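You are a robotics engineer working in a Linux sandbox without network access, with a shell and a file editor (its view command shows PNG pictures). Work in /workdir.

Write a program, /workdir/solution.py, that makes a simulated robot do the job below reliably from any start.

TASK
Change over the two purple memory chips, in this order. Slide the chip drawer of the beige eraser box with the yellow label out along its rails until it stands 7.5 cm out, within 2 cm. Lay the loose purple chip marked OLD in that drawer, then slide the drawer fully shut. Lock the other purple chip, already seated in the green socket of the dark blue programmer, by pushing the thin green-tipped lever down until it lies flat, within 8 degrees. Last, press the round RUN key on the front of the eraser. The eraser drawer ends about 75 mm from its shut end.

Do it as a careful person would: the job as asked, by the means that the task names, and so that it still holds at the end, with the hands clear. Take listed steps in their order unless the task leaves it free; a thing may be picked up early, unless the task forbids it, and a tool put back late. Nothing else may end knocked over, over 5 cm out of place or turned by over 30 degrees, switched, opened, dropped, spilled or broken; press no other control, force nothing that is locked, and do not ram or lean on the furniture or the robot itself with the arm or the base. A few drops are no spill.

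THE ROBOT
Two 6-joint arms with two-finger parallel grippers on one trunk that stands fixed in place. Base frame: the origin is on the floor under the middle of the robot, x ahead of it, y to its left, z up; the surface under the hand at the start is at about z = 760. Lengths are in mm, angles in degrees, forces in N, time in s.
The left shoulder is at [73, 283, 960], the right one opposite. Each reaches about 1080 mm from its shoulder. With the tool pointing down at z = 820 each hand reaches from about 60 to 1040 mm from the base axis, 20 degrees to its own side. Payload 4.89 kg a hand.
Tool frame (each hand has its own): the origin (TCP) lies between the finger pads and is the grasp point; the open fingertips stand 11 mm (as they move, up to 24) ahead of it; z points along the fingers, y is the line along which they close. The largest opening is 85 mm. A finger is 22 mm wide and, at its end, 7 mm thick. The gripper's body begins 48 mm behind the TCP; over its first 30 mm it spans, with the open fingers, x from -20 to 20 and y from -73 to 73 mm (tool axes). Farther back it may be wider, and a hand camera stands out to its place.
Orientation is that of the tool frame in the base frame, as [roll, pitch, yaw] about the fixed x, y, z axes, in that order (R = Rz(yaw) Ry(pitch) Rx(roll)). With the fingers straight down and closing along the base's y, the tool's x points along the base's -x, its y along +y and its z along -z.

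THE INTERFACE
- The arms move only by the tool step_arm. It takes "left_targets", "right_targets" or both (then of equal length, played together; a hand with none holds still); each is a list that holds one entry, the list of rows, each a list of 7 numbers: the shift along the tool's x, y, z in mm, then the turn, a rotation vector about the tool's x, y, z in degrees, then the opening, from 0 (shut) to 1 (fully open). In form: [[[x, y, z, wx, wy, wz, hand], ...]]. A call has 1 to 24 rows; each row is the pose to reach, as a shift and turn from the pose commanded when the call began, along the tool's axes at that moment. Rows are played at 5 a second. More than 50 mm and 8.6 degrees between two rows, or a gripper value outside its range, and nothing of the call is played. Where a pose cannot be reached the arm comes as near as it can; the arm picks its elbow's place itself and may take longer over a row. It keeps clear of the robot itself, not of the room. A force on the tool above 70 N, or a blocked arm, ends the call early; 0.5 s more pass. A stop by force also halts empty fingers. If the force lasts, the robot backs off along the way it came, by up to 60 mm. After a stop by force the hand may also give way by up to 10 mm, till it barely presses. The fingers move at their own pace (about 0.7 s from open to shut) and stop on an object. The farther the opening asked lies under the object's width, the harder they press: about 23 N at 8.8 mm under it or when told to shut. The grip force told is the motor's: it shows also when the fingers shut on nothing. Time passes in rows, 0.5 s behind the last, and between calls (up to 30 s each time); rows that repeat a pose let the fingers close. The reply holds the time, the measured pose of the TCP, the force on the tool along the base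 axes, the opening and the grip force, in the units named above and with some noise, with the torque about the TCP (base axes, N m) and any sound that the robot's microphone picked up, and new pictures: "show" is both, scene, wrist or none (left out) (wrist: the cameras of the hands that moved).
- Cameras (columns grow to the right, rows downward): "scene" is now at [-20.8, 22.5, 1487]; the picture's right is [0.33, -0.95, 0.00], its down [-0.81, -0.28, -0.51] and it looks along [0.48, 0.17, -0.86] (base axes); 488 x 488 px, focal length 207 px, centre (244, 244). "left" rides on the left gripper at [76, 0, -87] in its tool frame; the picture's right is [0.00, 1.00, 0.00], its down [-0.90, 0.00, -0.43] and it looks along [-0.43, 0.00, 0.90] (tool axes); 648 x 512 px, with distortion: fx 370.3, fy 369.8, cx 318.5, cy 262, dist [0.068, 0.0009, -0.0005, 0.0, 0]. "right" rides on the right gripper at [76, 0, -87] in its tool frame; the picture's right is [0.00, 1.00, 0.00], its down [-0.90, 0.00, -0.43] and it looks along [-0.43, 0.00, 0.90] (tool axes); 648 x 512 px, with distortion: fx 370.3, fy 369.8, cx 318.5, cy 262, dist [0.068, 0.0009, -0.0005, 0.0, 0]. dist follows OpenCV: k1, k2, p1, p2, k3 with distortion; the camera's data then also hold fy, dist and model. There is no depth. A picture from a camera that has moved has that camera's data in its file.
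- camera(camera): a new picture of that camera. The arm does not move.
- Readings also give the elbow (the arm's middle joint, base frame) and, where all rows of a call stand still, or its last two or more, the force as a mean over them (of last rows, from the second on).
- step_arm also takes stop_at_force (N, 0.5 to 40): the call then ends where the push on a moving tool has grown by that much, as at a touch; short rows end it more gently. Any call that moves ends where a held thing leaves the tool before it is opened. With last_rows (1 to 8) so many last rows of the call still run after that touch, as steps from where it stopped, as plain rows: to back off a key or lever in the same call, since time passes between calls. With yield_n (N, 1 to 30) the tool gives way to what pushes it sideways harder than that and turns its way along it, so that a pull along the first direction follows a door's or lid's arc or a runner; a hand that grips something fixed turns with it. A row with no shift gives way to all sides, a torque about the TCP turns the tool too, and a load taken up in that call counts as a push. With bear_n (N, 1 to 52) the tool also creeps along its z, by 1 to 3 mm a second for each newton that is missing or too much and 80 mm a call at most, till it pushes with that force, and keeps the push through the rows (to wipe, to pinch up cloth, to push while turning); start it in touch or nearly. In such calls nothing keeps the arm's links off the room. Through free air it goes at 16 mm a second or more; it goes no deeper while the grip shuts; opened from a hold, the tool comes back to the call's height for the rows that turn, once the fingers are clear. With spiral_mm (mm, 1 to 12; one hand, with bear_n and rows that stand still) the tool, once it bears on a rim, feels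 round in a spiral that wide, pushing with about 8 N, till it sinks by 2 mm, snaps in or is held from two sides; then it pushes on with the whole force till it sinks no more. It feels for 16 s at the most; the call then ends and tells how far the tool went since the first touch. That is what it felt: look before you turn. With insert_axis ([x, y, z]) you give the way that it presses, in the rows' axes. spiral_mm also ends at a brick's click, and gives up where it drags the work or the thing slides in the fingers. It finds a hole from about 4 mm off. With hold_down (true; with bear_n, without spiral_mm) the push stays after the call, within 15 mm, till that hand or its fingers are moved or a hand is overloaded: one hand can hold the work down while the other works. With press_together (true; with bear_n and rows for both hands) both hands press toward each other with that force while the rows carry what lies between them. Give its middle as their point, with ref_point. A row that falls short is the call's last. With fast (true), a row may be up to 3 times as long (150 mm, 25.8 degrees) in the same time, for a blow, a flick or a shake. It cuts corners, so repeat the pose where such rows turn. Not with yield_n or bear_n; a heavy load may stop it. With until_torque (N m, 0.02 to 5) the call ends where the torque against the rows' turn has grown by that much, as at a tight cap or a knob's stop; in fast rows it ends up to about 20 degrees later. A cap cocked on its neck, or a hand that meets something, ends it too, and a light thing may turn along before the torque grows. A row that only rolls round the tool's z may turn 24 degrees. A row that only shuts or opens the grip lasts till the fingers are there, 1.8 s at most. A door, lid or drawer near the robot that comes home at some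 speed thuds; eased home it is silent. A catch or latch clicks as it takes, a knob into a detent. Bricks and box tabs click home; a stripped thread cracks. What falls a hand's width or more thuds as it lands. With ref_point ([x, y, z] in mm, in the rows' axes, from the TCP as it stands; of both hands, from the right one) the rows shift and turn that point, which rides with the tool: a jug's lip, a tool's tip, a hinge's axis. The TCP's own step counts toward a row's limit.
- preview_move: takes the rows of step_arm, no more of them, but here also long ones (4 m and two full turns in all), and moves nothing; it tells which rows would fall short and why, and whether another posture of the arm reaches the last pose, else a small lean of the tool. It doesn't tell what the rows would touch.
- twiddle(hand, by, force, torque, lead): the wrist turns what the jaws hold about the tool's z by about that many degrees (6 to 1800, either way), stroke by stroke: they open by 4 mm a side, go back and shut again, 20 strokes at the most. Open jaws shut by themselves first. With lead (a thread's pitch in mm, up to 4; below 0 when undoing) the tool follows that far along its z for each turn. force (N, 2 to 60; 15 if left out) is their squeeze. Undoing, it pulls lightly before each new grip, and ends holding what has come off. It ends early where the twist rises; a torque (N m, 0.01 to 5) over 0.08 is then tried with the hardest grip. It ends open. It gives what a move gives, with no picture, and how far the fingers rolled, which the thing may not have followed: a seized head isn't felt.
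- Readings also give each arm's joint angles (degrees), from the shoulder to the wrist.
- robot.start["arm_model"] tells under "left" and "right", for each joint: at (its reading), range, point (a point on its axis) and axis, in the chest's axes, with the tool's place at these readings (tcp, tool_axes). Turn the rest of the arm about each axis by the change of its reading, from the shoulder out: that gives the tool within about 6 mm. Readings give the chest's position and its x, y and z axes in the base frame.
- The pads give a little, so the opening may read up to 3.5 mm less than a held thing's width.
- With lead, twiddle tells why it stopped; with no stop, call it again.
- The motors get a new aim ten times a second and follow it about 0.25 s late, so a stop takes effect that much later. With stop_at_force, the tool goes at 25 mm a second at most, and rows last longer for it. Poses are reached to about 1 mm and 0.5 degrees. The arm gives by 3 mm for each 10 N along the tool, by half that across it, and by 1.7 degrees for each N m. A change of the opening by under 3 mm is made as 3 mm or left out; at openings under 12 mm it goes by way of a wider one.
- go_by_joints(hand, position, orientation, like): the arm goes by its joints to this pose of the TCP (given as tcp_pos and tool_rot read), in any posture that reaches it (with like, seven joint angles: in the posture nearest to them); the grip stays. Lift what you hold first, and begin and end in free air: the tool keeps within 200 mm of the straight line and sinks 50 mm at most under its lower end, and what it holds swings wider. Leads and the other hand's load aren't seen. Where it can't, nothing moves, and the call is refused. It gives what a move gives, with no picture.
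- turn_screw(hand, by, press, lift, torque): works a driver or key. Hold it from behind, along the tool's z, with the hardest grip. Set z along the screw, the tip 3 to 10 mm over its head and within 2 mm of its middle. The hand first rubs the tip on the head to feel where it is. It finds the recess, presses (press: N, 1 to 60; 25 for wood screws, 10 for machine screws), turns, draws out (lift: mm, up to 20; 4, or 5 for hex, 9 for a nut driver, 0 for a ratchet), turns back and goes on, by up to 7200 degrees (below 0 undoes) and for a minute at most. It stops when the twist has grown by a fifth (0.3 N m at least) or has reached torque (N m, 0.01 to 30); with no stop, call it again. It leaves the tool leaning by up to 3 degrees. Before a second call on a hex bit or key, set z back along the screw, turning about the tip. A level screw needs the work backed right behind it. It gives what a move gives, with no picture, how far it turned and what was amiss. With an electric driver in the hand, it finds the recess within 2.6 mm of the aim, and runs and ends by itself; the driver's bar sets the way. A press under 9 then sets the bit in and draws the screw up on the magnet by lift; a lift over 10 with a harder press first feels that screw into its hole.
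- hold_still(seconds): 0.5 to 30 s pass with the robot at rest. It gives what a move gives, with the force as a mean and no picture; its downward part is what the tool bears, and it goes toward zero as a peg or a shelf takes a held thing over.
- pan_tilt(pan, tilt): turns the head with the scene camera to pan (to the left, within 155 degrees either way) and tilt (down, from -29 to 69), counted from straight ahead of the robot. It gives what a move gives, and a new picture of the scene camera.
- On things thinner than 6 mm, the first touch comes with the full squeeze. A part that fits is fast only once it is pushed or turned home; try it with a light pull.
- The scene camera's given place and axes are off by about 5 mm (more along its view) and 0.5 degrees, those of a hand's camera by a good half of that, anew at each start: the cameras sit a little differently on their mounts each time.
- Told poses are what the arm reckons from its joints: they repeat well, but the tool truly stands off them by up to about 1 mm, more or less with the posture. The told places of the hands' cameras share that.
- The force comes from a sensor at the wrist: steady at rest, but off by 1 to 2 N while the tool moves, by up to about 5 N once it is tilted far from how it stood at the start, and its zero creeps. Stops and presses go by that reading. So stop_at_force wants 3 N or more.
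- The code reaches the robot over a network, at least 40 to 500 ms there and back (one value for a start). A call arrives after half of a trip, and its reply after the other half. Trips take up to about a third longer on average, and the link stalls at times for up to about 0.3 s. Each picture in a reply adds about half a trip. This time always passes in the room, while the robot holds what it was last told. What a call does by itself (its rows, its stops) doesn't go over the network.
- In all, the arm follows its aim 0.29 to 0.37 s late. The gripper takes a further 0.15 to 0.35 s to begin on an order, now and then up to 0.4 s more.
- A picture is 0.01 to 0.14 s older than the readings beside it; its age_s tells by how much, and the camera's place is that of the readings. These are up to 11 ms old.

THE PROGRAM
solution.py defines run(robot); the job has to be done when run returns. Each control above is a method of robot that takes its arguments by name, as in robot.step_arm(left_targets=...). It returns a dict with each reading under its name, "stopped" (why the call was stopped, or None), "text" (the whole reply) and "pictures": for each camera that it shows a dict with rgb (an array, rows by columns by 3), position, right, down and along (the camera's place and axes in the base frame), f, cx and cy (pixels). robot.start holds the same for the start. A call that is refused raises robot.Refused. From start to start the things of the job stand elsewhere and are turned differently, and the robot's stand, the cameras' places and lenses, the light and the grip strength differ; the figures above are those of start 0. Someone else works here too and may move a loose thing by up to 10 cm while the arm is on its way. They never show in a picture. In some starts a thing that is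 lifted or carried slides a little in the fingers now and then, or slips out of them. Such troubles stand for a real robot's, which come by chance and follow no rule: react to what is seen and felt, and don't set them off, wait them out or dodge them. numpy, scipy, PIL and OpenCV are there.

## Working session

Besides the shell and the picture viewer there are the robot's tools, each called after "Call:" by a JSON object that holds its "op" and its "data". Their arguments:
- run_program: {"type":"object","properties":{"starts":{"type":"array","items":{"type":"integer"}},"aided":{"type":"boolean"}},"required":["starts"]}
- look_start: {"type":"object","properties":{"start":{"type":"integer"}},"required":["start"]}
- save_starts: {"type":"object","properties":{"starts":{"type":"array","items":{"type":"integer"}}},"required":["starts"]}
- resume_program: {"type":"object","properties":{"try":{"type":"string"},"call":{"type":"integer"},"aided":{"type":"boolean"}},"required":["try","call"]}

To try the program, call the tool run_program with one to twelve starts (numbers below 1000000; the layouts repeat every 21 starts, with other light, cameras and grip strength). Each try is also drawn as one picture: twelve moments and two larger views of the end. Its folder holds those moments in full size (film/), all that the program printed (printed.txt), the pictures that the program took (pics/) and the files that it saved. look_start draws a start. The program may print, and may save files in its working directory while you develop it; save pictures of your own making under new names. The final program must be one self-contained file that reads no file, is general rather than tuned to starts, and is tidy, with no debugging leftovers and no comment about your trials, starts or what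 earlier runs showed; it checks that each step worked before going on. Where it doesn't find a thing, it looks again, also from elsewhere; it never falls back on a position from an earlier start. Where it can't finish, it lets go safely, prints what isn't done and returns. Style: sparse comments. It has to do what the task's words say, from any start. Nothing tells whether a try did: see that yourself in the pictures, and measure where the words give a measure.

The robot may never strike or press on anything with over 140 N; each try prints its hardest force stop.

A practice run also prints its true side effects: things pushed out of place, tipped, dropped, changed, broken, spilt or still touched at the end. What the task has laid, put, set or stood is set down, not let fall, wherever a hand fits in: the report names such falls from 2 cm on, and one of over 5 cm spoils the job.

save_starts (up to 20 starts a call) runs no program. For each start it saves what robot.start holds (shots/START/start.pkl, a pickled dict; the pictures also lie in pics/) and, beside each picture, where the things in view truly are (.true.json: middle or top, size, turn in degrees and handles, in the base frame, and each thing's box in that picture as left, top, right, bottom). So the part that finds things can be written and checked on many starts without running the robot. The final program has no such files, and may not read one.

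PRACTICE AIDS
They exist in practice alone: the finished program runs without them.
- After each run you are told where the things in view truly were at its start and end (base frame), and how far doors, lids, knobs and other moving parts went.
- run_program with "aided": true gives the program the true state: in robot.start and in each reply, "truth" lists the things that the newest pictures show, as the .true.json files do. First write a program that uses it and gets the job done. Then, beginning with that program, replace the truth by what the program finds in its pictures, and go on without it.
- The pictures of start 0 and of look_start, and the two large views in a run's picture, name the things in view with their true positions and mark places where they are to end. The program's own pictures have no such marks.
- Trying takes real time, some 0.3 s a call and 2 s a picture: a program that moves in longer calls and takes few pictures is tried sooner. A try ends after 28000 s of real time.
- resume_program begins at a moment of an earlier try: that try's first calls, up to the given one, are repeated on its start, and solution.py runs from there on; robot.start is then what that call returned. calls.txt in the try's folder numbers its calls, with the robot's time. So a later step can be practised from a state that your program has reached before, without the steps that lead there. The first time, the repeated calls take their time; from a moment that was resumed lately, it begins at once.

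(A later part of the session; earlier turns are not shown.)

Call:
{"op": "run_program", "data": {"starts": [85,89,91,92,95,96,97,98,102,103], "aided": true}}

```text
start 85: the program ran to its end; ended at 138 s after 49 calls; force stops 0; side effects: none; picture: runs/021_start85/film.png
truly, at the start (base frame, mm): eraser drawer middle [935.0, 80.0, 773.0], slid to 30.0 (shut 0.0, open 85.0); used memory chip middle [500.0, -148.0, 763.0], turned 125.0 degrees; eraser tray top [920.0, 80.0, 769.0], turned -90.0 degrees; socket lever middle [705.0, 28.0, 809.0], turned to 50.0 degrees (shut 0.0, open 88.0); eraser start key middle [909.0, 38.0, 824.0], slid to -0.0 (shut 0.0, open 2.0); desk lamp switch middle [619.0, 168.0, 795.0], slid to -0.0 (shut 0.0, open 2.0); lamp arm middle [703.0, 129.0, 1172.0], turned to 50.0 degrees (shut 0.0, open 50.0); write key middle [723.0, -38.0, 789.0], slid to -0.0 (shut 0.0, open 2.0); static memory chip middle [747.0, -210.0, 768.0], turned -94.0 degrees; chip tray middle [748.0, -190.0, 766.0], turned -90.0 degrees; timer chip middle [748.0, -248.0, 768.0], turned -85.0 degrees; blank check key middle [755.0, -38.0, 789.0], slid to -0.0 (shut 0.0, open 2.0); blank memory chip middle [745.0, 12.0, 799.0], turned -90.0 degrees; enter key middle [827.0, -171.0, 790.0], slid to -0.0 (shut 0.0, open 2.0); memory test key middle [827.0, -217.0, 790.0], slid to -0.0 (shut 0.0, open 2.0); steel tweezers middle [768.0, -314.0, 764.0], turned -6.0 degrees
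truly, at the end (base frame, mm): eraser drawer middle [889.0, 80.0, 773.0], slid to 76.1 (shut 0.0, open 85.0); used memory chip middle [872.0, 80.0, 774.0], turned 92.0 degrees; eraser tray top [874.0, 80.0, 769.0], turned -90.0 degrees; socket lever middle [705.0, 28.0, 809.0], turned to 50.0 degrees (shut 0.0, open 88.0); eraser start key middle [909.0, 38.0, 824.0], slid to -0.0 (shut 0.0, open 2.0); blank memory chip middle [745.0, 12.0, 799.0], turned -90.0 degrees; chip eraser middle [990.0, 80.0, 803.0], turned -90.0 degrees; chip programmer middle [745.0, -10.0, 779.0], turned -90.0 degrees; blank check key middle [755.0, -38.0, 789.0], slid to -0.0 (shut 0.0, open 2.0); programmer cable middle [848.0, -52.0, 766.0]; write key middle [723.0, -38.0, 789.0], slid to -0.0 (shut 0.0, open 2.0); terminal power key middle [827.0, -125.0, 790.0], slid to -0.0 (shut 0.0, open 2.0); desk lamp switch middle [619.0, 168.0, 795.0], slid to -0.0 (shut 0.0, open 2.0); serial terminal middle [894.0, -194.0, 835.0], turned -90.0 degrees; desk lamp cord middle [945.0, 254.0, 706.0]; lamp arm middle [703.0, 129.0, 1172.0], turned to 50.0 degrees (shut 0.0, open 50.0)
truly, parts that move: eraser drawer slides from 0 (shut) to 85 (open) mm: 30 at the start, 29.9 to 76.1 on the way, 76.1 at the end; socket lever turns from 0 (shut) to 88 (open) degrees: 50 at the start, 50 to 50 on the way, 50 at the end; eraser start key slides from 0 (shut) to 2 (open) mm: -0 at the start, -0 to -0 on the way, -0 at the end; desk lamp switch slides from 0 (shut) to 2 (open) mm: -0 at the start, -0 to -0 on the way, -0 at the end; lamp arm turns from 0 (shut) to 50 (open) degrees: 50 at the start, 50 to 50 on the way, 50 at the end; write key slides from 0 (shut) to 2 (open) mm: -0 at the start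, -0 to -0 on the way, -0 at the end; blank check key slides from 0 (shut) to 2 (open) mm: -0 at the start, -0 to -0 on the way, -0 at the end; enter key slides from 0 (shut) to 2 (open) mm: -0 at the start, -0 to -0 on the way, -0 at the end
drop -150 -5 0 [] 89.7
laid 137.6

start 89: the program ran to its end; ended at 217 s after 91 calls; force stops 0; side effects: none; picture: runs/021_start89/film.png
truly, at the start (base frame, mm): eraser drawer middle [935.0, -20.0, 773.0], slid to 30.0 (shut 0.0, open 85.0); used memory chip middle [606.0, -271.0, 763.0], turned 149.0 degrees; eraser tray top [920.0, -20.0, 769.0], turned -90.0 degrees; socket lever middle [705.0, -72.0, 809.0], turned to 50.0 degrees (shut 0.0, open 88.0); eraser start key middle [909.0, -62.0, 824.0], slid to -0.0 (shut 0.0, open 2.0); black wire reel middle [670.0, 352.0, 1046.0], turned -90.0 degrees; lamp arm middle [703.0, 29.0, 1172.0], turned to 50.0 degrees (shut 0.0, open 50.0); desk lamp switch middle [619.0, 68.0, 795.0], slid to -0.0 (shut 0.0, open 2.0); green wire reel middle [650.0, 428.0, 1046.0], turned -90.0 degrees; timer chip middle [748.0, -348.0, 768.0], turned -85.0 degrees; steel tweezers middle [768.0, -414.0, 764.0], turned -6.0 degrees; static memory chip middle [747.0, -310.0, 768.0], turned -94.0 degrees; tweezer leg middle [760.0, -409.0, 763.0], turned to 0.0 degrees (shut 0.0, open 4.0); chip tray middle [748.0, -290.0, 766.0], turned -90.0 degrees; capture key middle [827.0, -363.0, 790.0], slid to -0.0 (shut 0.0, open 2.0); dock cable middle [762.0, -470.0, 764.0]
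truly, at the end (base frame, mm): eraser drawer middle [890.0, -20.0, 773.0], slid to 74.5 (shut 0.0, open 85.0); used memory chip middle [875.0, -23.0, 774.0], turned 90.0 degrees; eraser tray top [875.0, -20.0, 769.0], turned -90.0 degrees; socket lever middle [705.0, -72.0, 809.0], turned to 50.0 degrees (shut 0.0, open 88.0); eraser start key middle [909.0, -62.0, 824.0], slid to -0.0 (shut 0.0, open 2.0); blank memory chip middle [745.0, -88.0, 799.0], turned -90.0 degrees; chip eraser middle [990.0, -20.0, 803.0], turned -90.0 degrees; blank check key middle [755.0, -138.0, 789.0], slid to -0.0 (shut 0.0, open 2.0); chip programmer middle [745.0, -110.0, 779.0], turned -90.0 degrees; programmer cable middle [848.0, -152.0, 766.0]; write key middle [723.0, -138.0, 789.0], slid to -0.0 (shut 0.0, open 2.0); terminal power key middle [827.0, -225.0, 790.0], slid to -0.0 (shut 0.0, open 2.0); black wire reel middle [670.0, 352.0, 1046.0], turned -90.0 degrees; lamp arm middle [703.0, 29.0, 1172.0], turned to 50.0 degrees (shut 0.0, open 50.0); desk lamp switch middle [619.0, 68.0, 795.0], slid to -0.0 (shut 0.0, open 2.0); serial terminal middle [894.0, -294.0, 835.0], turned -90.0 degrees
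truly, parts that move: eraser drawer slides from 0 (shut) to 85 (open) mm: 30 at the start, 19.5 to 74.6 on the way, 74.5 at the end; socket lever turns from 0 (shut) to 88 (open) degrees: 50 at the start, 50 to 50 on the way, 50 at the end; eraser start key slides from 0 (shut) to 2 (open) mm: -0 at the start, -0 to -0 on the way, -0 at the end; lamp arm turns from 0 (shut) to 50 (open) degrees: 50 at the start, 50 to 50 on the way, 50 at the end; desk lamp switch slides from 0 (shut) to 2 (open) mm: -0 at the start, -0 to -0 on the way, -0 at the end; tweezer leg turns from 0 (shut) to 4 (open) degrees: 0 at the start, 0 to 0 on the way, 0 at the end; capture key slides from 0 (shut) to 2 (open) mm: -0 at the start, -0 to -0 on the way, -0 at the end; write key slides from 0 (shut) to 2 (open) mm: -0 at the start, -0 to -0 on the way, -0 at the end
drop -125 -5 0 [array([-126.,   -8.,    3.])] 80.7
laid 216.5

start 91: the program ran to its end; ended at 210 s after 91 calls; force stops 0; side effects: none; picture: runs/021_start91/film.png
truly, at the start (base frame, mm): eraser drawer middle [885.0, 80.0, 773.0], slid to 30.0 (shut 0.0, open 85.0); used memory chip middle [552.0, -156.0, 763.0], turned -30.0 degrees; eraser tray top [870.0, 80.0, 769.0], turned -90.0 degrees; socket lever middle [655.0, 28.0, 809.0], turned to 50.0 degrees (shut 0.0, open 88.0); lamp arm middle [653.0, 129.0, 1172.0], turned to 50.0 degrees (shut 0.0, open 50.0); green wire reel middle [600.0, 528.0, 1046.0], turned -90.0 degrees; desk lamp switch middle [569.0, 168.0, 795.0], slid to -0.0 (shut 0.0, open 2.0); yellow wire reel middle [620.0, 604.0, 1046.0], turned -90.0 degrees; static memory chip middle [697.0, -210.0, 768.0], turned -94.0 degrees; timer chip middle [698.0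, -248.0, 768.0], turned -85.0 degrees; chip tray middle [698.0, -190.0, 766.0], turned -90.0 degrees; write key middle [673.0, -38.0, 789.0], slid to -0.0 (shut 0.0, open 2.0); steel tweezers middle [718.0, -314.0, 764.0], turned -6.0 degrees; tweezer leg middle [710.0, -309.0, 763.0], turned to 0.0 degrees (shut 0.0, open 4.0); blank check key middle [705.0, -38.0, 789.0], slid to -0.0 (shut 0.0, open 2.0); memory test key middle [777.0, -217.0, 790.0], slid to -0.0 (shut 0.0, open 2.0)
truly, at the end (base frame, mm): eraser drawer middle [841.0, 81.0, 773.0], slid to 74.3 (shut 0.0, open 85.0); used memory chip middle [828.0, 82.0, 774.0], turned -91.0 degrees; eraser tray top [825.0, 82.0, 769.0], turned -91.0 degrees; socket lever middle [655.0, 28.0, 809.0], turned to 50.0 degrees (shut 0.0, open 88.0); eraser start key middle [858.0, 39.0, 824.0], slid to -0.0 (shut 0.0, open 2.0); blank memory chip middle [695.0, 12.0, 799.0], turned -90.0 degrees; chip eraser middle [940.0, 80.0, 803.0], turned -91.0 degrees; chip programmer middle [695.0, -10.0, 779.0], turned -90.0 degrees; blank check key middle [705.0, -38.0, 789.0], slid to -0.0 (shut 0.0, open 2.0); programmer cable middle [798.0, -52.0, 766.0]; write key middle [673.0, -38.0, 789.0], slid to -0.0 (shut 0.0, open 2.0); terminal power key middle [777.0, -125.0, 790.0], slid to -0.0 (shut 0.0, open 2.0); lamp arm middle [653.0, 129.0, 1172.0], turned to 50.0 degrees (shut 0.0, open 50.0); desk lamp switch middle [569.0, 168.0, 795.0], slid to -0.0 (shut 0.0, open 2.0); green wire reel middle [600.0, 528.0, 1046.0], turned -90.0 degrees; serial terminal middle [844.0, -194.0, 835.0], turned -90.0 degrees
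truly, parts that move: eraser drawer slides from 0 (shut) to 85 (open) mm: 30 at the start, 19.7 to 76 on the way, 74.3 at the end; socket lever turns from 0 (shut) to 88 (open) degrees: 50 at the start, 50 to 50 on the way, 50 at the end; lamp arm turns from 0 (shut) to 50 (open) degrees: 50 at the start, 50 to 50 on the way, 50 at the end; desk lamp switch slides from 0 (shut) to 2 (open) mm: -0 at the start, -0 to -0 on the way, -0 at the end; write key slides from 0 (shut) to 2 (open) mm: -0 at the start, -0 to -0 on the way, -0 at the end; tweezer leg turns from 0 (shut) to 4 (open) degrees: 0 at the start, 0 to 0 on the way, 0 at the end; blank check key slides from 0 (shut) to 2 (open) mm: -0 at the start, -0 to -0 on the way, -0 at the end; memory test key slides from 0 (shut) to 2 (open) mm: -0 at the start, -0 to -0 on the way, -0 at the end
drop -112 -5 0 [array([-113.,   -4.,    2.])] 77.3
laid 209.6

start 92: the program ran to its end; ended at 264 s after 102 calls; force stops 0; side effects: none; picture: runs/021_start92/film.png
truly, at the start (base frame, mm): eraser drawer middle [935.0, 30.0, 773.0], slid to 30.0 (shut 0.0, open 85.0); used memory chip middle [561.0, -189.0, 763.0], turned -140.0 degrees; eraser tray top [920.0, 30.0, 769.0], turned -90.0 degrees; socket lever middle [705.0, -22.0, 809.0], turned to 50.0 degrees (shut 0.0, open 88.0); eraser start key middle [909.0, -12.0, 824.0], slid to -0.0 (shut 0.0, open 2.0); lamp arm middle [703.0, 79.0, 1172.0], turned to 50.0 degrees (shut 0.0, open 50.0); black wire reel middle [670.0, 402.0, 1046.0], turned -90.0 degrees; green wire reel middle [650.0, 478.0, 1046.0], turned -90.0 degrees; desk lamp switch middle [619.0, 118.0, 795.0], slid to -0.0 (shut 0.0, open 2.0); write key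 middle [723.0, -88.0, 789.0], slid to -0.0 (shut 0.0, open 2.0); yellow wire reel middle [670.0, 554.0, 1046.0], turned -90.0 degrees; blank check key middle [755.0, -88.0, 789.0], slid to -0.0 (shut 0.0, open 2.0); blank memory chip middle [745.0, -38.0, 799.0], turned -90.0 degrees; static memory chip middle [747.0, -260.0, 768.0], turned -94.0 degrees; chip tray middle [748.0, -240.0, 766.0], turned -90.0 degrees; chip programmer middle [745.0, -60.0, 779.0], turned -90.0 degrees
truly, at the end (base frame, mm): eraser drawer middle [890.0, 30.0, 773.0], slid to 74.9 (shut 0.0, open 85.0); used memory chip middle [878.0, 30.0, 774.0], turned 90.0 degrees; eraser tray top [875.0, 30.0, 769.0], turned -90.0 degrees; socket lever middle [705.0, -22.0, 809.0], turned to 50.0 degrees (shut 0.0, open 88.0); eraser start key middle [909.0, -12.0, 824.0], slid to -0.0 (shut 0.0, open 2.0); blank memory chip middle [745.0, -38.0, 799.0], turned -90.0 degrees; chip eraser middle [990.0, 30.0, 803.0], turned -90.0 degrees; chip programmer middle [745.0, -60.0, 779.0], turned -90.0 degrees; blank check key middle [755.0, -88.0, 789.0], slid to -0.0 (shut 0.0, open 2.0); programmer cable middle [848.0, -102.0, 766.0]; write key middle [723.0, -88.0, 789.0], slid to -0.0 (shut 0.0, open 2.0); terminal power key middle [827.0, -175.0, 790.0], slid to -0.0 (shut 0.0, open 2.0); lamp arm middle [703.0, 79.0, 1172.0], turned to 50.0 degrees (shut 0.0, open 50.0); black wire reel middle [670.0, 402.0, 1046.0], turned -90.0 degrees; enter key middle [827.0, -221.0, 790.0], slid to -0.0 (shut 0.0, open 2.0); desk lamp switch middle [619.0, 118.0, 795.0], slid to -0.0 (shut 0.0, open 2.0)
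truly, parts that move: eraser drawer slides from 0 (shut) to 85 (open) mm: 30 at the start, 19.3 to 74.9 on the way, 74.9 at the end; socket lever turns from 0 (shut) to 88 (open) degrees: 50 at the start, 50 to 50 on the way, 50 at the end; eraser start key slides from 0 (shut) to 2 (open) mm: -0 at the start, -0 to -0 on the way, -0 at the end; lamp arm turns from 0 (shut) to 50 (open) degrees: 50 at the start, 50 to 50 on the way, 50 at the end; desk lamp switch slides from 0 (shut) to 2 (open) mm: -0 at the start, -0 to -0 on the way, -0 at the end; write key slides from 0 (shut) to 2 (open) mm: -0 at the start, -0 to -0 on the way, -0 at the end; blank check key slides from 0 (shut) to 2 (open) mm: -0 at the start, -0 to -0 on the way, -0 at the end; terminal power key slides from 0 (shut) to 2 (open) mm: -0 at the start, -0 to -0 on the way, -0 at the end
drop -100 0 0 [array([-84.,  -8.,  18.])] 82.7
laid 263.6

start 95: the program ran to its end; ended at 281 s after 107 calls; force stops 0; side effects: none; picture: runs/021_start95/film.png
truly, at the start (base frame, mm): eraser drawer middle [935.0, 80.0, 773.0], slid to 30.0 (shut 0.0, open 85.0); used memory chip middle [541.0, 62.0, 763.0], turned -23.0 degrees; eraser tray top [920.0, 80.0, 769.0], turned -90.0 degrees; socket lever middle [705.0, 28.0, 809.0], turned to 50.0 degrees (shut 0.0, open 88.0); eraser start key middle [909.0, 38.0, 824.0], slid to -0.0 (shut 0.0, open 2.0); green wire reel middle [650.0, 528.0, 1046.0], turned -90.0 degrees; lamp arm middle [703.0, 129.0, 1172.0], turned to 50.0 degrees (shut 0.0, open 50.0); write key middle [723.0, -38.0, 789.0], slid to -0.0 (shut 0.0, open 2.0); desk lamp switch middle [619.0, 168.0, 795.0], slid to -0.0 (shut 0.0, open 2.0); blank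 check key middle [755.0, -38.0, 789.0], slid to -0.0 (shut 0.0, open 2.0); blank memory chip middle [745.0, 12.0, 799.0], turned -90.0 degrees; static memory chip middle [747.0, -210.0, 768.0], turned -94.0 degrees; chip tray middle [748.0, -190.0, 766.0], turned -90.0 degrees; chip programmer middle [745.0, -10.0, 779.0], turned -90.0 degrees; timer chip middle [748.0, -248.0, 768.0], turned -85.0 degrees; terminal power key middle [827.0, -125.0, 790.0], slid to -0.0 (shut 0.0, open 2.0)
truly, at the end (base frame, mm): eraser drawer middle [889.0, 81.0, 773.0], slid to 75.2 (shut 0.0, open 85.0); used memory chip middle [876.0, 82.0, 774.0], turned 90.0 degrees; eraser tray top [874.0, 81.0, 769.0], turned -90.0 degrees; socket lever middle [705.0, 28.0, 809.0], turned to 50.0 degrees (shut 0.0, open 88.0); eraser start key middle [908.0, 39.0, 824.0], slid to -0.0 (shut 0.0, open 2.0); blank memory chip middle [745.0, 12.0, 799.0], turned -90.0 degrees; chip eraser middle [989.0, 80.0, 803.0], turned -90.0 degrees; chip programmer middle [745.0, -10.0, 779.0], turned -90.0 degrees; blank check key middle [755.0, -38.0, 789.0], slid to -0.0 (shut 0.0, open 2.0); programmer cable middle [848.0, -52.0, 766.0]; write key middle [723.0, -38.0, 789.0], slid to -0.0 (shut 0.0, open 2.0); terminal power key middle [827.0, -125.0, 790.0], slid to -0.0 (shut 0.0, open 2.0); desk lamp switch middle [619.0, 168.0, 795.0], slid to -0.0 (shut 0.0, open 2.0); serial terminal middle [894.0, -194.0, 835.0], turned -90.0 degrees; green wire reel middle [650.0, 528.0, 1046.0], turned -90.0 degrees; desk lamp cord middle [945.0, 254.0, 706.0]
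truly, parts that move: eraser drawer slides from 0 (shut) to 85 (open) mm: 30 at the start, 19.9 to 75.2 on the way, 75.2 at the end; socket lever turns from 0 (shut) to 88 (open) degrees: 50 at the start, 50 to 50 on the way, 50 at the end; eraser start key slides from 0 (shut) to 2 (open) mm: -0 at the start, -0 to -0 on the way, -0 at the end; lamp arm turns from 0 (shut) to 50 (open) degrees: 50 at the start, 50 to 50 on the way, 50 at the end; write key slides from 0 (shut) to 2 (open) mm: -0 at the start, -0 to -0 on the way, -0 at the end; desk lamp switch slides from 0 (shut) to 2 (open) mm: -0 at the start, -0 to -0 on the way, -0 at the end; blank check key slides from 0 (shut) to 2 (open) mm: -0 at the start, -0 to -0 on the way, -0 at the end; terminal power key slides from 0 (shut) to 2 (open) mm: -0 at the start, -0 to -0 on the way, -0 at the end
drop -92 0 90 [array([-109.,    5.,    3.])] 82.5
setback: stopped in row 5 (right hand): the arm was blocked (hand on something outside); the commanded pose is now the measured one
setback: stopped in row 6 (right hand): the arm was blocked (hand on something outside); the commanded pose is now the measured one
laid 280.5

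start 96: the program ran to its end; ended at 255 s after 102 calls; force stops 0; side effects: none; picture: runs/021_start96/film.png
truly, at the start (base frame, mm): eraser drawer middle [885.0, -20.0, 773.0], slid to 30.0 (shut 0.0, open 85.0); used memory chip middle [590.0, -193.0, 763.0], turned -72.0 degrees; eraser tray top [870.0, -20.0, 769.0], turned -90.0 degrees; socket lever middle [655.0, -72.0, 809.0], turned to 50.0 degrees (shut 0.0, open 88.0); eraser start key middle [859.0, -62.0, 824.0], slid to -0.0 (shut 0.0, open 2.0); lamp arm middle [653.0, 29.0, 1172.0], turned to 50.0 degrees (shut 0.0, open 50.0); black wire reel middle [620.0, 352.0, 1046.0], turned -90.0 degrees; desk lamp switch middle [569.0, 68.0, 795.0], slid to -0.0 (shut 0.0, open 2.0); write key middle [673.0, -138.0, 789.0], slid to -0.0 (shut 0.0, open 2.0); static memory chip middle [697.0, -310.0, 768.0], turned -94.0 degrees; chip tray middle [698.0, -290.0, 766.0], turned -90.0 degrees; timer chip middle [698.0, -348.0, 768.0], turned -85.0 degrees; blank check key middle [705.0, -138.0, 789.0], slid to -0.0 (shut 0.0, open 2.0); green wire reel middle [600.0, 428.0, 1046.0], turned -90.0 degrees; blank memory chip middle [695.0, -88.0, 799.0], turned -90.0 degrees; enter key middle [777.0, -271.0, 790.0], slid to -0.0 (shut 0.0, open 2.0)
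truly, at the end (base frame, mm): eraser drawer middle [840.0, -19.0, 773.0], slid to 74.7 (shut 0.0, open 85.0); used memory chip middle [824.0, -18.0, 774.0], turned -89.0 degrees; eraser tray top [825.0, -19.0, 769.0], turned -91.0 degrees; eraser start key middle [858.0, -61.0, 824.0], slid to -0.0 (shut 0.0, open 2.0); chip eraser middle [940.0, -20.0, 803.0], turned -91.0 degrees; chip programmer middle [695.0, -110.0, 779.0], turned -90.0 degrees; blank check key middle [705.0, -138.0, 789.0], slid to -0.0 (shut 0.0, open 2.0); programmer cable middle [798.0, -152.0, 766.0]; write key middle [673.0, -138.0, 789.0], slid to -0.0 (shut 0.0, open 2.0); lamp arm middle [653.0, 29.0, 1172.0], turned to 50.0 degrees (shut 0.0, open 50.0); terminal power key middle [777.0, -225.0, 790.0], slid to -0.0 (shut 0.0, open 2.0); desk lamp switch middle [569.0, 68.0, 795.0], slid to -0.0 (shut 0.0, open 2.0); enter key middle [777.0, -271.0, 790.0], slid to -0.0 (shut 0.0, open 2.0); serial terminal middle [844.0, -294.0, 835.0], turned -90.0 degrees; black wire reel middle [620.0, 352.0, 1046.0], turned -90.0 degrees; desk lamp cord middle [895.0, 154.0, 706.0]
truly, parts that move: eraser drawer slides from 0 (shut) to 85 (open) mm: 30 at the start, 19.1 to 74.7 on the way, 74.7 at the end; socket lever turns from 0 (shut) to 88 (open) degrees: 50 at the start, 50 to 50 on the way, 50 at the end; eraser start key slides from 0 (shut) to 2 (open) mm: -0 at the start, -0 to -0 on the way, -0 at the end; lamp arm turns from 0 (shut) to 50 (open) degrees: 50 at the start, 50 to 50 on the way, 50 at the end; desk lamp switch slides from 0 (shut) to 2 (open) mm: -0 at the start, -0 to -0 on the way, -0 at the end; write key slides from 0 (shut) to 2 (open) mm: -0 at the start,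 -0 to -0 on the way, -0 at the end; blank check key slides from 0 (shut) to 2 (open) mm: -0 at the start, -0 to -0 on the way, -0 at the end; enter key slides from 0 (shut) to 2 (open) mm: -0 at the start, -0 to -0 on the way, -0 at the end
drop -84 -10 0 [array([-91., -10.,  19.])] 75.0
laid 254.5

start 97: the program ran to its end; ended at 116 s after 49 calls; force stops 0; side effects: none; picture: runs/021_start97/film.png
truly, at the start (base frame, mm): eraser drawer middle [935.0, 30.0, 773.0], slid to 30.0 (shut 0.0, open 85.0); used memory chip middle [626.0, -66.0, 763.0], turned 70.0 degrees; eraser tray top [920.0, 30.0, 769.0], turned -90.0 degrees; socket lever middle [705.0, -22.0, 809.0], turned to 50.0 degrees (shut 0.0, open 88.0); eraser start key middle [909.0, -12.0, 824.0], slid to -0.0 (shut 0.0, open 2.0); black wire reel middle [670.0, 402.0, 1046.0], turned -90.0 degrees; lamp arm middle [703.0, 79.0, 1172.0], turned to 50.0 degrees (shut 0.0, open 50.0); desk lamp switch middle [619.0, 118.0, 795.0], slid to -0.0 (shut 0.0, open 2.0); green wire reel middle [650.0, 478.0, 1046.0], turned -90.0 degrees; write key middle [723.0, -88.0, 789.0], slid to -0.0 (shut 0.0, open 2.0); yellow wire reel middle [670.0, 554.0, 1046.0], turned -90.0 degrees; blank memory chip middle [745.0, -38.0, 799.0], turned -90.0 degrees; blank check key middle [755.0, -88.0, 789.0], slid to -0.0 (shut 0.0, open 2.0); chip programmer middle [745.0, -60.0, 779.0], turned -90.0 degrees; static memory chip middle [747.0, -260.0, 768.0], turned -94.0 degrees; chip tray middle [748.0, -240.0, 766.0], turned -90.0 degrees
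truly, at the end (base frame, mm): eraser drawer middle [890.0, 30.0, 773.0], slid to 74.8 (shut 0.0, open 85.0); used memory chip middle [878.0, 30.0, 774.0], turned 90.0 degrees; eraser tray top [875.0, 30.0, 769.0], turned -90.0 degrees; socket lever middle [705.0, -22.0, 809.0], turned to 50.0 degrees (shut 0.0, open 88.0); eraser start key middle [909.0, -12.0, 824.0], slid to -0.0 (shut 0.0, open 2.0); blank memory chip middle [745.0, -38.0, 799.0], turned -90.0 degrees; chip eraser middle [990.0, 30.0, 803.0], turned -90.0 degrees; blank check key middle [755.0, -88.0, 789.0], slid to -0.0 (shut 0.0, open 2.0); chip programmer middle [745.0, -60.0, 779.0], turned -90.0 degrees; programmer cable middle [848.0, -102.0, 766.0]; write key middle [723.0, -88.0, 789.0], slid to -0.0 (shut 0.0, open 2.0); terminal power key middle [827.0, -175.0, 790.0], slid to -0.0 (shut 0.0, open 2.0); black wire reel middle [670.0, 402.0, 1046.0], turned -90.0 degrees; lamp arm middle [703.0, 79.0, 1172.0], turned to 50.0 degrees (shut 0.0, open 50.0); desk lamp switch middle [619.0, 118.0, 795.0], slid to -0.0 (shut 0.0, open 2.0); serial terminal middle [894.0, -244.0, 835.0], turned -90.0 degrees
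truly, parts that move: eraser drawer slides from 0 (shut) to 85 (open) mm: 30 at the start, 29.8 to 74.9 on the way, 74.8 at the end; socket lever turns from 0 (shut) to 88 (open) degrees: 50 at the start, 50 to 50 on the way, 50 at the end; eraser start key slides from 0 (shut) to 2 (open) mm: -0 at the start, -0 to -0 on the way, -0 at the end; lamp arm turns from 0 (shut) to 50 (open) degrees: 50 at the start, 50 to 50 on the way, 50 at the end; desk lamp switch slides from 0 (shut) to 2 (open) mm: -0 at the start, -0 to -0 on the way, -0 at the end; write key slides from 0 (shut) to 2 (open) mm: -0 at the start, -0 to -0 on the way, -0 at the end; blank check key slides from 0 (shut) to 2 (open) mm: -0 at the start, -0 to -0 on the way, -0 at the end; terminal power key slides from 0 (shut) to 2 (open) mm: -0 at the start, -0 to -0 on the way, -0 at the end
drop -170 -30 0 [array([-169.,   15.,    4.])] 75.0
laid 116.2

start 98: the program ran to its end; ended at 649 s after 201 calls; force stops 0; side effects: none; picture: runs/021_start98/film.png
truly, at the start (base frame, mm): eraser drawer middle [885.0, 80.0, 773.0], slid to 30.0 (shut 0.0, open 85.0); used memory chip middle [493.0, -188.0, 763.0], turned -67.0 degrees; eraser tray top [870.0, 80.0, 769.0], turned -90.0 degrees; socket lever middle [655.0, 28.0, 809.0], turned to 50.0 degrees (shut 0.0, open 88.0); lamp arm middle [653.0, 129.0, 1172.0], turned to 50.0 degrees (shut 0.0, open 50.0); green wire reel middle [600.0, 528.0, 1046.0], turned -90.0 degrees; desk lamp switch middle [569.0, 168.0, 795.0], slid to -0.0 (shut 0.0, open 2.0); static memory chip middle [697.0, -210.0, 768.0], turned -94.0 degrees; timer chip middle [698.0, -248.0, 768.0], turned -85.0 degrees; chip tray middle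 [698.0, -190.0, 766.0], turned -90.0 degrees; write key middle [673.0, -38.0, 789.0], slid to -0.0 (shut 0.0, open 2.0); steel tweezers middle [718.0, -314.0, 764.0], turned -6.0 degrees; tweezer leg middle [710.0, -309.0, 763.0], turned to 0.0 degrees (shut 0.0, open 4.0); blank check key middle [705.0, -38.0, 789.0], slid to -0.0 (shut 0.0, open 2.0); memory test key middle [777.0, -217.0, 790.0], slid to -0.0 (shut 0.0, open 2.0); enter key middle [777.0, -171.0, 790.0], slid to -0.0 (shut 0.0, open 2.0)
truly, at the end (base frame, mm): eraser drawer middle [839.0, 78.0, 773.0], slid to 75.8 (shut 0.0, open 85.0); used memory chip middle [620.0, 83.0, 768.0], turned 88.0 degrees; eraser tray top [824.0, 78.0, 769.0], turned -89.0 degrees; socket lever middle [658.0, 23.0, 812.0], turned to 41.6 degrees (shut 0.0, open 88.0); eraser start key middle [859.0, 36.0, 824.0], slid to -0.0 (shut 0.0, open 2.0); blank memory chip middle [696.0, 8.0, 799.0], turned -88.0 degrees; write key middle [676.0, -43.0, 789.0], slid to -0.0 (shut 0.0, open 2.0); blank check key middle [708.0, -42.0, 789.0], slid to -0.0 (shut 0.0, open 2.0); chip programmer middle [697.0, -14.0, 779.0], turned -88.0 degrees; desk lamp switch middle [569.0, 168.0, 795.0], slid to -0.0 (shut 0.0, open 2.0); terminal power key middle [777.0, -125.0, 790.0], slid to -0.0 (shut 0.0, open 2.0); programmer cable middle [800.0, -52.0, 766.0]; lamp arm middle [653.0, 129.0, 1172.0], turned to 50.0 degrees (shut 0.0, open 50.0); chip tray middle [698.0, -190.0, 766.0], turned -90.0 degrees; green wire reel middle [600.0, 528.0, 1046.0], turned -90.0 degrees; enter key middle [777.0, -171.0, 790.0], slid to -0.0 (shut 0.0, open 2.0)
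truly, parts that move: eraser drawer slides from 0 (shut) to 85 (open) mm: 30 at the start, 18.9 to 75.8 on the way, 75.8 at the end; socket lever turns from 0 (shut) to 88 (open) degrees: 50 at the start, 41.6 to 50 on the way, 41.6 at the end; lamp arm turns from 0 (shut) to 50 (open) degrees: 50 at the start, 50 to 50 on the way, 50 at the end; desk lamp switch slides from 0 (shut) to 2 (open) mm: -0 at the start, -0 to -0 on the way, -0 at the end; write key slides from 0 (shut) to 2 (open) mm: -0 at the start, -0 to -0 on the way, -0 at the end; tweezer leg turns from 0 (shut) to 4 (open) degrees: 0 at the start, 0 to 0 on the way, 0 at the end; blank check key slides from 0 (shut) to 2 (open) mm: -0 at the start, -0 to -0 on the way, -0 at the end; memory test key slides from 0 (shut) to 2 (open) mm: -0 at the start, -0 to -0 on the way, -0 at the end
drop -205 -40 40 [array([-241.,    4.,    9.])] 73.2
setback: the loose chip is not in sight
setback: the loose chip is not in sight
setback: the loose chip is not in sight
setback: the loose chip is not in sight
FAILED no tries left

start 102: the program ran to its end; ended at 566 s after 151 calls; force stops 0; side effects: none; picture: runs/021_start102/film.png
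truly, at the start (base frame, mm): eraser drawer middle [885.0, 80.0, 773.0], slid to 30.0 (shut 0.0, open 85.0); used memory chip middle [564.0, -19.0, 763.0], turned -3.0 degrees; eraser tray top [870.0, 80.0, 769.0], turned -90.0 degrees; socket lever middle [655.0, 28.0, 809.0], turned to 50.0 degrees (shut 0.0, open 88.0); lamp arm middle [653.0, 129.0, 1172.0], turned to 50.0 degrees (shut 0.0, open 50.0); green wire reel middle [600.0, 528.0, 1046.0], turned -90.0 degrees; desk lamp switch middle [569.0, 168.0, 795.0], slid to -0.0 (shut 0.0, open 2.0); static memory chip middle [697.0, -210.0, 768.0], turned -94.0 degrees; write key middle [673.0, -38.0, 789.0], slid to -0.0 (shut 0.0, open 2.0); chip tray middle [698.0, -190.0, 766.0], turned -90.0 degrees; enter key middle [777.0, -171.0, 790.0], slid to -0.0 (shut 0.0, open 2.0); timer chip middle [698.0, -248.0, 768.0], turned -85.0 degrees; blank check key middle [705.0, -38.0, 789.0], slid to -0.0 (shut 0.0, open 2.0); serial terminal middle [844.0, -194.0, 835.0], turned -90.0 degrees; terminal power key middle [777.0, -125.0, 790.0], slid to -0.0 (shut 0.0, open 2.0); memory test key middle [777.0, -217.0, 790.0], slid to -0.0 (shut 0.0, open 2.0)
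truly, at the end (base frame, mm): eraser drawer middle [896.0, 81.0, 773.0], slid to 19.2 (shut 0.0, open 85.0); used memory chip middle [762.0, 28.0, 763.0], turned 108.0 degrees; eraser tray top [881.0, 81.0, 769.0], turned -91.0 degrees; socket lever middle [655.0, 28.0, 809.0], turned to 50.0 degrees (shut 0.0, open 88.0); eraser start key middle [859.0, 39.0, 824.0], slid to -0.0 (shut 0.0, open 2.0); blank memory chip middle [695.0, 12.0, 799.0], turned -90.0 degrees; write key middle [673.0, -38.0, 789.0], slid to -0.0 (shut 0.0, open 2.0); blank check key middle [705.0, -38.0, 789.0], slid to -0.0 (shut 0.0, open 2.0); chip programmer middle [695.0, -10.0, 779.0], turned -90.0 degrees; desk lamp switch middle [569.0, 168.0, 795.0], slid to -0.0 (shut 0.0, open 2.0); terminal power key middle [777.0, -125.0, 790.0], slid to -0.0 (shut 0.0, open 2.0); programmer cable middle [798.0, -52.0, 766.0]; lamp arm middle [653.0, 129.0, 1172.0], turned to 50.0 degrees (shut 0.0, open 50.0); green wire reel middle [600.0, 528.0, 1046.0], turned -90.0 degrees; chip tray middle [698.0, -190.0, 766.0], turned -90.0 degrees; enter key middle [777.0, -171.0, 790.0], slid to -0.0 (shut 0.0, open 2.0)
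truly, parts that move: eraser drawer slides from 0 (shut) to 85 (open) mm: 30 at the start, 19.2 to 74.1 on the way, 19.2 at the end; socket lever turns from 0 (shut) to 88 (open) degrees: 50 at the start, 50 to 50 on the way, 50 at the end; lamp arm turns from 0 (shut) to 50 (open) degrees: 50 at the start, 50 to 50 on the way, 50 at the end; desk lamp switch slides from 0 (shut) to 2 (open) mm: -0 at the start, -0 to -0 on the way, -0 at the end; write key slides from 0 (shut) to 2 (open) mm: -0 at the start, -0 to -0 on the way, -0 at the end; enter key slides from 0 (shut) to 2 (open) mm: -0 at the start, -0 to -0 on the way, -0 at the end; blank check key slides from 0 (shut) to 2 (open) mm: -0 at the start, -0 to -0 on the way, -0 at the end; terminal power key slides from 0 (shut) to 2 (open) mm: -0 at the start, -0 to -0 on the way, -0 at the end
drop -105 -35 30 [array([-99., -54.,   3.])] 84.7
setback: the loose chip is not in sight
setback: the loose chip is not in sight
setback: the loose chip is not in sight
setback: the loose chip is not in sight
FAILED no tries left

start 103: the program ran to its end; ended at 77 s after 31 calls; force stops 0; side effects: none; picture: runs/021_start103/film.png
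truly, at the start (base frame, mm): eraser drawer middle [885.0, 80.0, 773.0], slid to 30.0 (shut 0.0, open 85.0); used memory chip middle [501.0, 130.0, 763.0], turned 102.0 degrees; eraser tray top [870.0, 80.0, 769.0], turned -90.0 degrees; socket lever middle [655.0, 28.0, 809.0], turned to 50.0 degrees (shut 0.0, open 88.0); eraser start key middle [859.0, 38.0, 824.0], slid to -0.0 (shut 0.0, open 2.0); lamp arm middle [653.0, 129.0, 1172.0], turned to 50.0 degrees (shut 0.0, open 50.0); desk lamp switch middle [569.0, 168.0, 795.0], slid to -0.0 (shut 0.0, open 2.0); static memory chip middle [697.0, -210.0, 768.0], turned -94.0 degrees; timer chip middle [698.0, -248.0, 768.0], turned -85.0 degrees; green wire reel middle [600.0, 528.0, 1046.0], turned -90.0 degrees; chip tray middle [698.0, -190.0, 766.0], turned -90.0 degrees; steel tweezers middle [718.0, -314.0, 764.0], turned -6.0 degrees; tweezer leg middle [710.0, -309.0, 763.0], turned to 0.0 degrees (shut 0.0, open 4.0); write key middle [673.0, -38.0, 789.0], slid to -0.0 (shut 0.0, open 2.0); memory test key middle [777.0, -217.0, 790.0], slid to -0.0 (shut 0.0, open 2.0); capture key middle [777.0, -263.0, 790.0], slid to -0.0 (shut 0.0, open 2.0)
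truly, at the end (base frame, mm): eraser drawer middle [840.0, 80.0, 773.0], slid to 75.4 (shut 0.0, open 85.0); used memory chip middle [844.0, 86.0, 774.0], turned 60.0 degrees; eraser tray top [824.0, 80.0, 769.0], turned -90.0 degrees; socket lever middle [655.0, 28.0, 809.0], turned to 50.0 degrees (shut 0.0, open 88.0); eraser start key middle [859.0, 38.0, 824.0], slid to -0.0 (shut 0.0, open 2.0); blank memory chip middle [695.0, 12.0, 799.0], turned -90.0 degrees; chip eraser middle [940.0, 80.0, 803.0], turned -90.0 degrees; blank check key middle [705.0, -38.0, 789.0], slid to -0.0 (shut 0.0, open 2.0); chip programmer middle [695.0, -10.0, 779.0], turned -90.0 degrees; programmer cable middle [798.0, -52.0, 766.0]; write key middle [673.0, -38.0, 789.0], slid to -0.0 (shut 0.0, open 2.0); lamp arm middle [653.0, 129.0, 1172.0], turned to 50.0 degrees (shut 0.0, open 50.0); terminal power key middle [777.0, -125.0, 790.0], slid to -0.0 (shut 0.0, open 2.0); enter key middle [777.0, -171.0, 790.0], slid to -0.0 (shut 0.0, open 2.0); desk lamp switch middle [569.0, 168.0, 795.0], slid to -0.0 (shut 0.0, open 2.0); serial terminal middle [844.0, -194.0, 835.0], turned -90.0 degrees
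truly, parts that move: eraser drawer slides from 0 (shut) to 85 (open) mm: 30 at the start, 29.9 to 75.4 on the way, 75.4 at the end; socket lever turns from 0 (shut) to 88 (open) degrees: 50 at the start, 50 to 50 on the way, 50 at the end; eraser start key slides from 0 (shut) to 2 (open) mm: -0 at the start, -0 to -0 on the way, -0 at the end; lamp arm turns from 0 (shut) to 50 (open) degrees: 50 at the start, 50 to 50 on the way, 50 at the end; desk lamp switch slides from 0 (shut) to 2 (open) mm: -0 at the start, -0 to -0 on the way, -0 at the end; tweezer leg turns from 0 (shut) to 4 (open) degrees: 0 at the start, 0 to 0 on the way, 0 at the end; write key slides from 0 (shut) to 2 (open) mm: -0 at the start, -0 to -0 on the way, -0 at the end; memory test key slides from 0 (shut) to 2 (open) mm: -0 at the start, -0 to -0 on the way, -0 at the end
drop -70 0 0 [array([-17.,   6.,  14.])] 77.3
in tray
```

```bash
cd /workdir && for s in 95 98 102; do echo == $s; ls runs/021_start$s/pics | wc -l; done; cut -c1-220 runs/021_start95/calls.txt | sed -n 28,110p; cat pv.py
```

```text
== 95
56
== 98
272
== 102
222
28 74.8 s step_arm
29 75.8 s step_arm
30 79.9 s step_arm
31 82.5 s step_arm
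32 84.9 s step_arm
33 87.6 s step_arm
34 93.1 s step_arm
35 95.1 s step_arm
36 98.0 s step_arm
37 100.7 s step_arm
38 103.9 s step_arm
39 107.6 s step_arm
40 110.6 s step_arm
41 112.0 s step_arm
42 114.1 s step_arm
43 116.3 s step_arm
44 119.0 s step_arm
45 123.5 s step_arm
46 126.0 s step_arm
47 129.1 s step_arm
48 130.1 s step_arm
49 132.7 s step_arm
50 138.2 s step_arm
51 140.5 s step_arm
52 143.2 s step_arm
53 147.8 s step_arm
54 150.4 s step_arm
55 153.2 s step_arm
56 154.3 s step_arm
57 156.9 s step_arm
58 162.4 s step_arm
59 164.7 s step_arm
60 167.4 s step_arm
61 174.3 s step_arm
62 176.6 s step_arm
63 179.4 s step_arm
64 182.9 s step_arm
65 185.6 s step_arm
66 187.6 s step_arm
67 188.7 s step_arm
68 191.1 s step_arm
69 192.6 s step_arm
70 197.8 s step_arm
71 199.9 s step_arm
72 202.7 s step_arm
73 205.6 s step_arm
74 207.7 s step_arm
75 209.3 s step_arm
76 211.4 s step_arm
77 212.9 s step_arm
78 213.9 s step_arm
79 216.0 s step_arm
80 218.8 s step_arm
81 220.9 s step_arm
82 223.7 s step_arm
83 225.8 s step_arm
84 229.1 s step_arm
85 232.1 s step_arm
86 234.9 s step_arm
87 236.4 s step_arm
88 238.4 s step_arm
89 240.7 s step_arm
90 243.3 s step_arm
91 247.1 s step_arm
92 248.2 s step_arm
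93 250.8 s step_arm
94 254.3 s step_arm
95 257.0 s step_arm
96 258.9 s step_arm
97 260.0 s step_arm
98 262.0 s step_arm
99 263.4 s step_arm
100 264.4 s step_arm
101 266.5 s step_arm
102 269.4 s step_arm
103 272.3 s step_arm
104 275.0 s step_arm
105 277.0 s step_arm
106 278.6 s step_arm
107 280.5 s step_arm
import sys,glob,cv2
from dev import grid
d=glob.glob(f'runs/*_start{sys.argv[1]}'); d=sorted(d)[-1]
fs=sorted(glob.glob(d+'/pics/*right.png')); a,b=(int(sys.argv[2]),int(sys.argv[3])) if len(sys.argv)>3 else (0,99)
sc=float(sys.argv[4]) if len(sys.argv)>4 else .4
ims=[]
for f in fs[a:b]:
    im=cv2.imread(f)[::-1,::-1].copy(); cv2.putText(im,f.split('/')[-1][:3],(5,35),0,1.2,(0,255,0),2); ims.append(im)
grid(ims,min(len(ims),int(1560/(648*sc))),'v/s.png',sc); print(d,len(fs))
```

View /workdir/runs/021_start98/film.png

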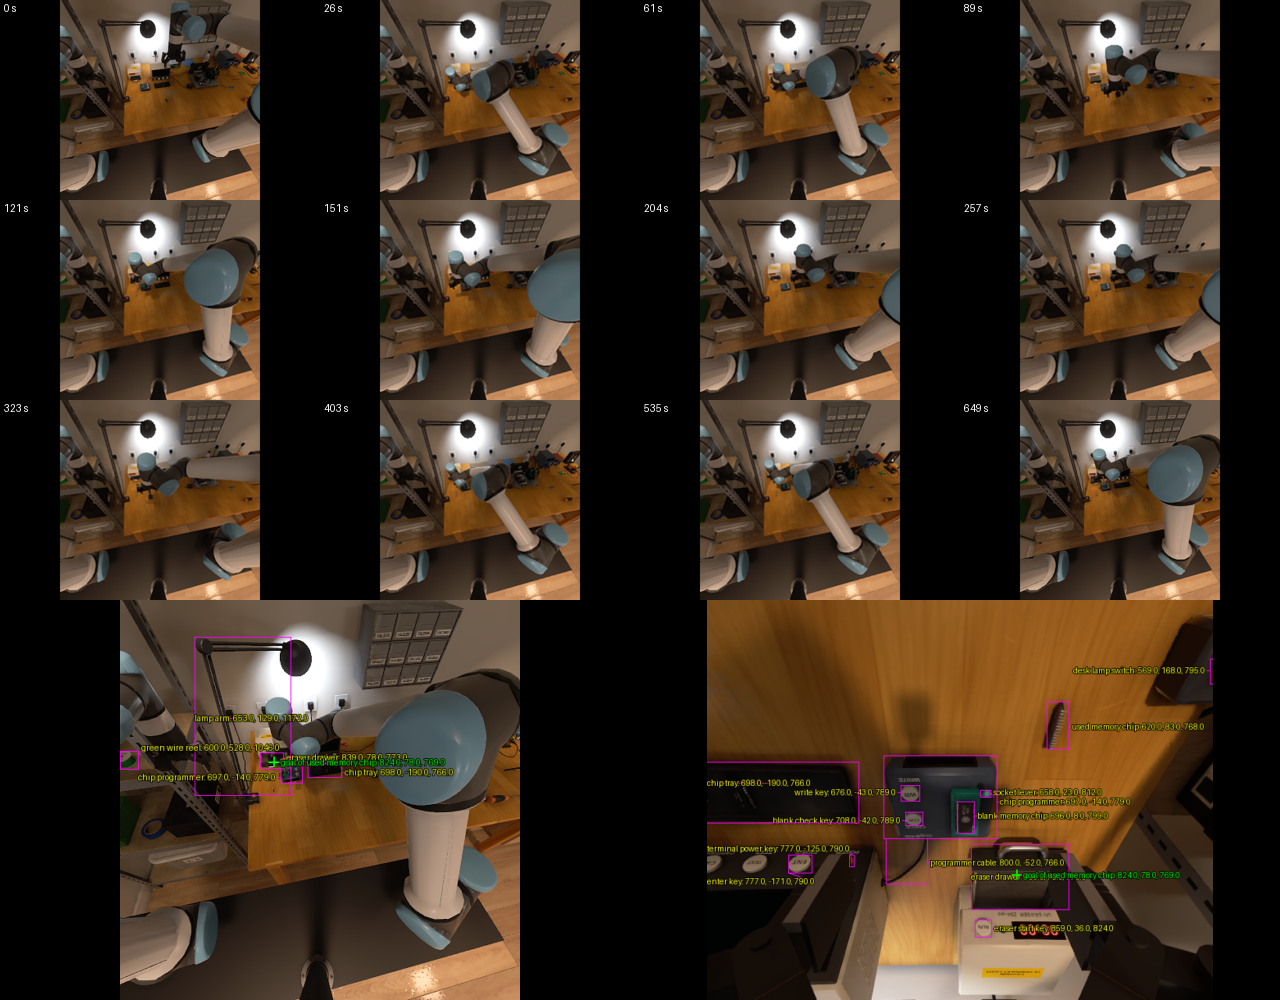

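```bash
cd /workdir && python pv.py 98 8 20 0.6 && cp v/s.png v/s98.png && python pv.py 102 8 20 0.6 && cp v/s.png v/s102.png && python pv.py 95 8 20 0.6 && cp v/s.png v/s95.png; sed -n 335,364p sol_v011.py
```

```text
runs/021_start98 134
runs/021_start102 109
runs/021_start95 26


def averager(xs, ys, angle):
    """A filter that takes the mean over this oblong, turned by the angle."""
    x, y, _ = Frame(0, 0, 0, angle).local(patch((-27, 27), (-27, 27), 0)).T
    inside = ((xs[0] <= x) & (x <= xs[1]) & (ys[0] <= y) & (y <= ys[1])).reshape(55, 55)
    return inside.astype(np.float32) / inside.sum()


def find_chip(view, surface, reach, contrast):
    """The frame (x along its length) of a purple chip within reach of the surface's origin, or None.

    It has to stand out on all four sides, which the chip in the socket and the black chips in their tray do not.
    """
    spots = surface.at(patch((-reach[0], reach[0]), (-reach[1], reach[1]), 4.5))
    tint = view.sample(view.channels[PURPLE], spots).reshape(2 * reach[0] + 1, -1)
    parts = [((-16, 16), (-5, 5)), ((-14, 14), (10.5, 14)), ((-14, 14), (-14, -10.5)),
             ((21.5, 25), (-5, 5)), ((-25, -21.5), (-5, 5))]
    found = []
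    for angle in range(0, 180, 10):
        top, *sides = (cv2.filter2D(tint, -1, averager(xs, ys, angle), borderType=cv2.BORDER_CONSTANT)
                       for xs, ys in parts)
        scores = top - np.max(sides, 0) + 2 * np.minimum(top - 15, 0)
        found.append((scores.max(), scores.argmax(), angle))
    score, spot, angle = max(found)
    if score < contrast:
        return None
    guess = Frame(*spots[spot, :2], surface.origin[2], surface.yaw + angle)
    return fit_thing(view, CHIP_EDGES, [guess], 0.4, height_spread=0.01)
```

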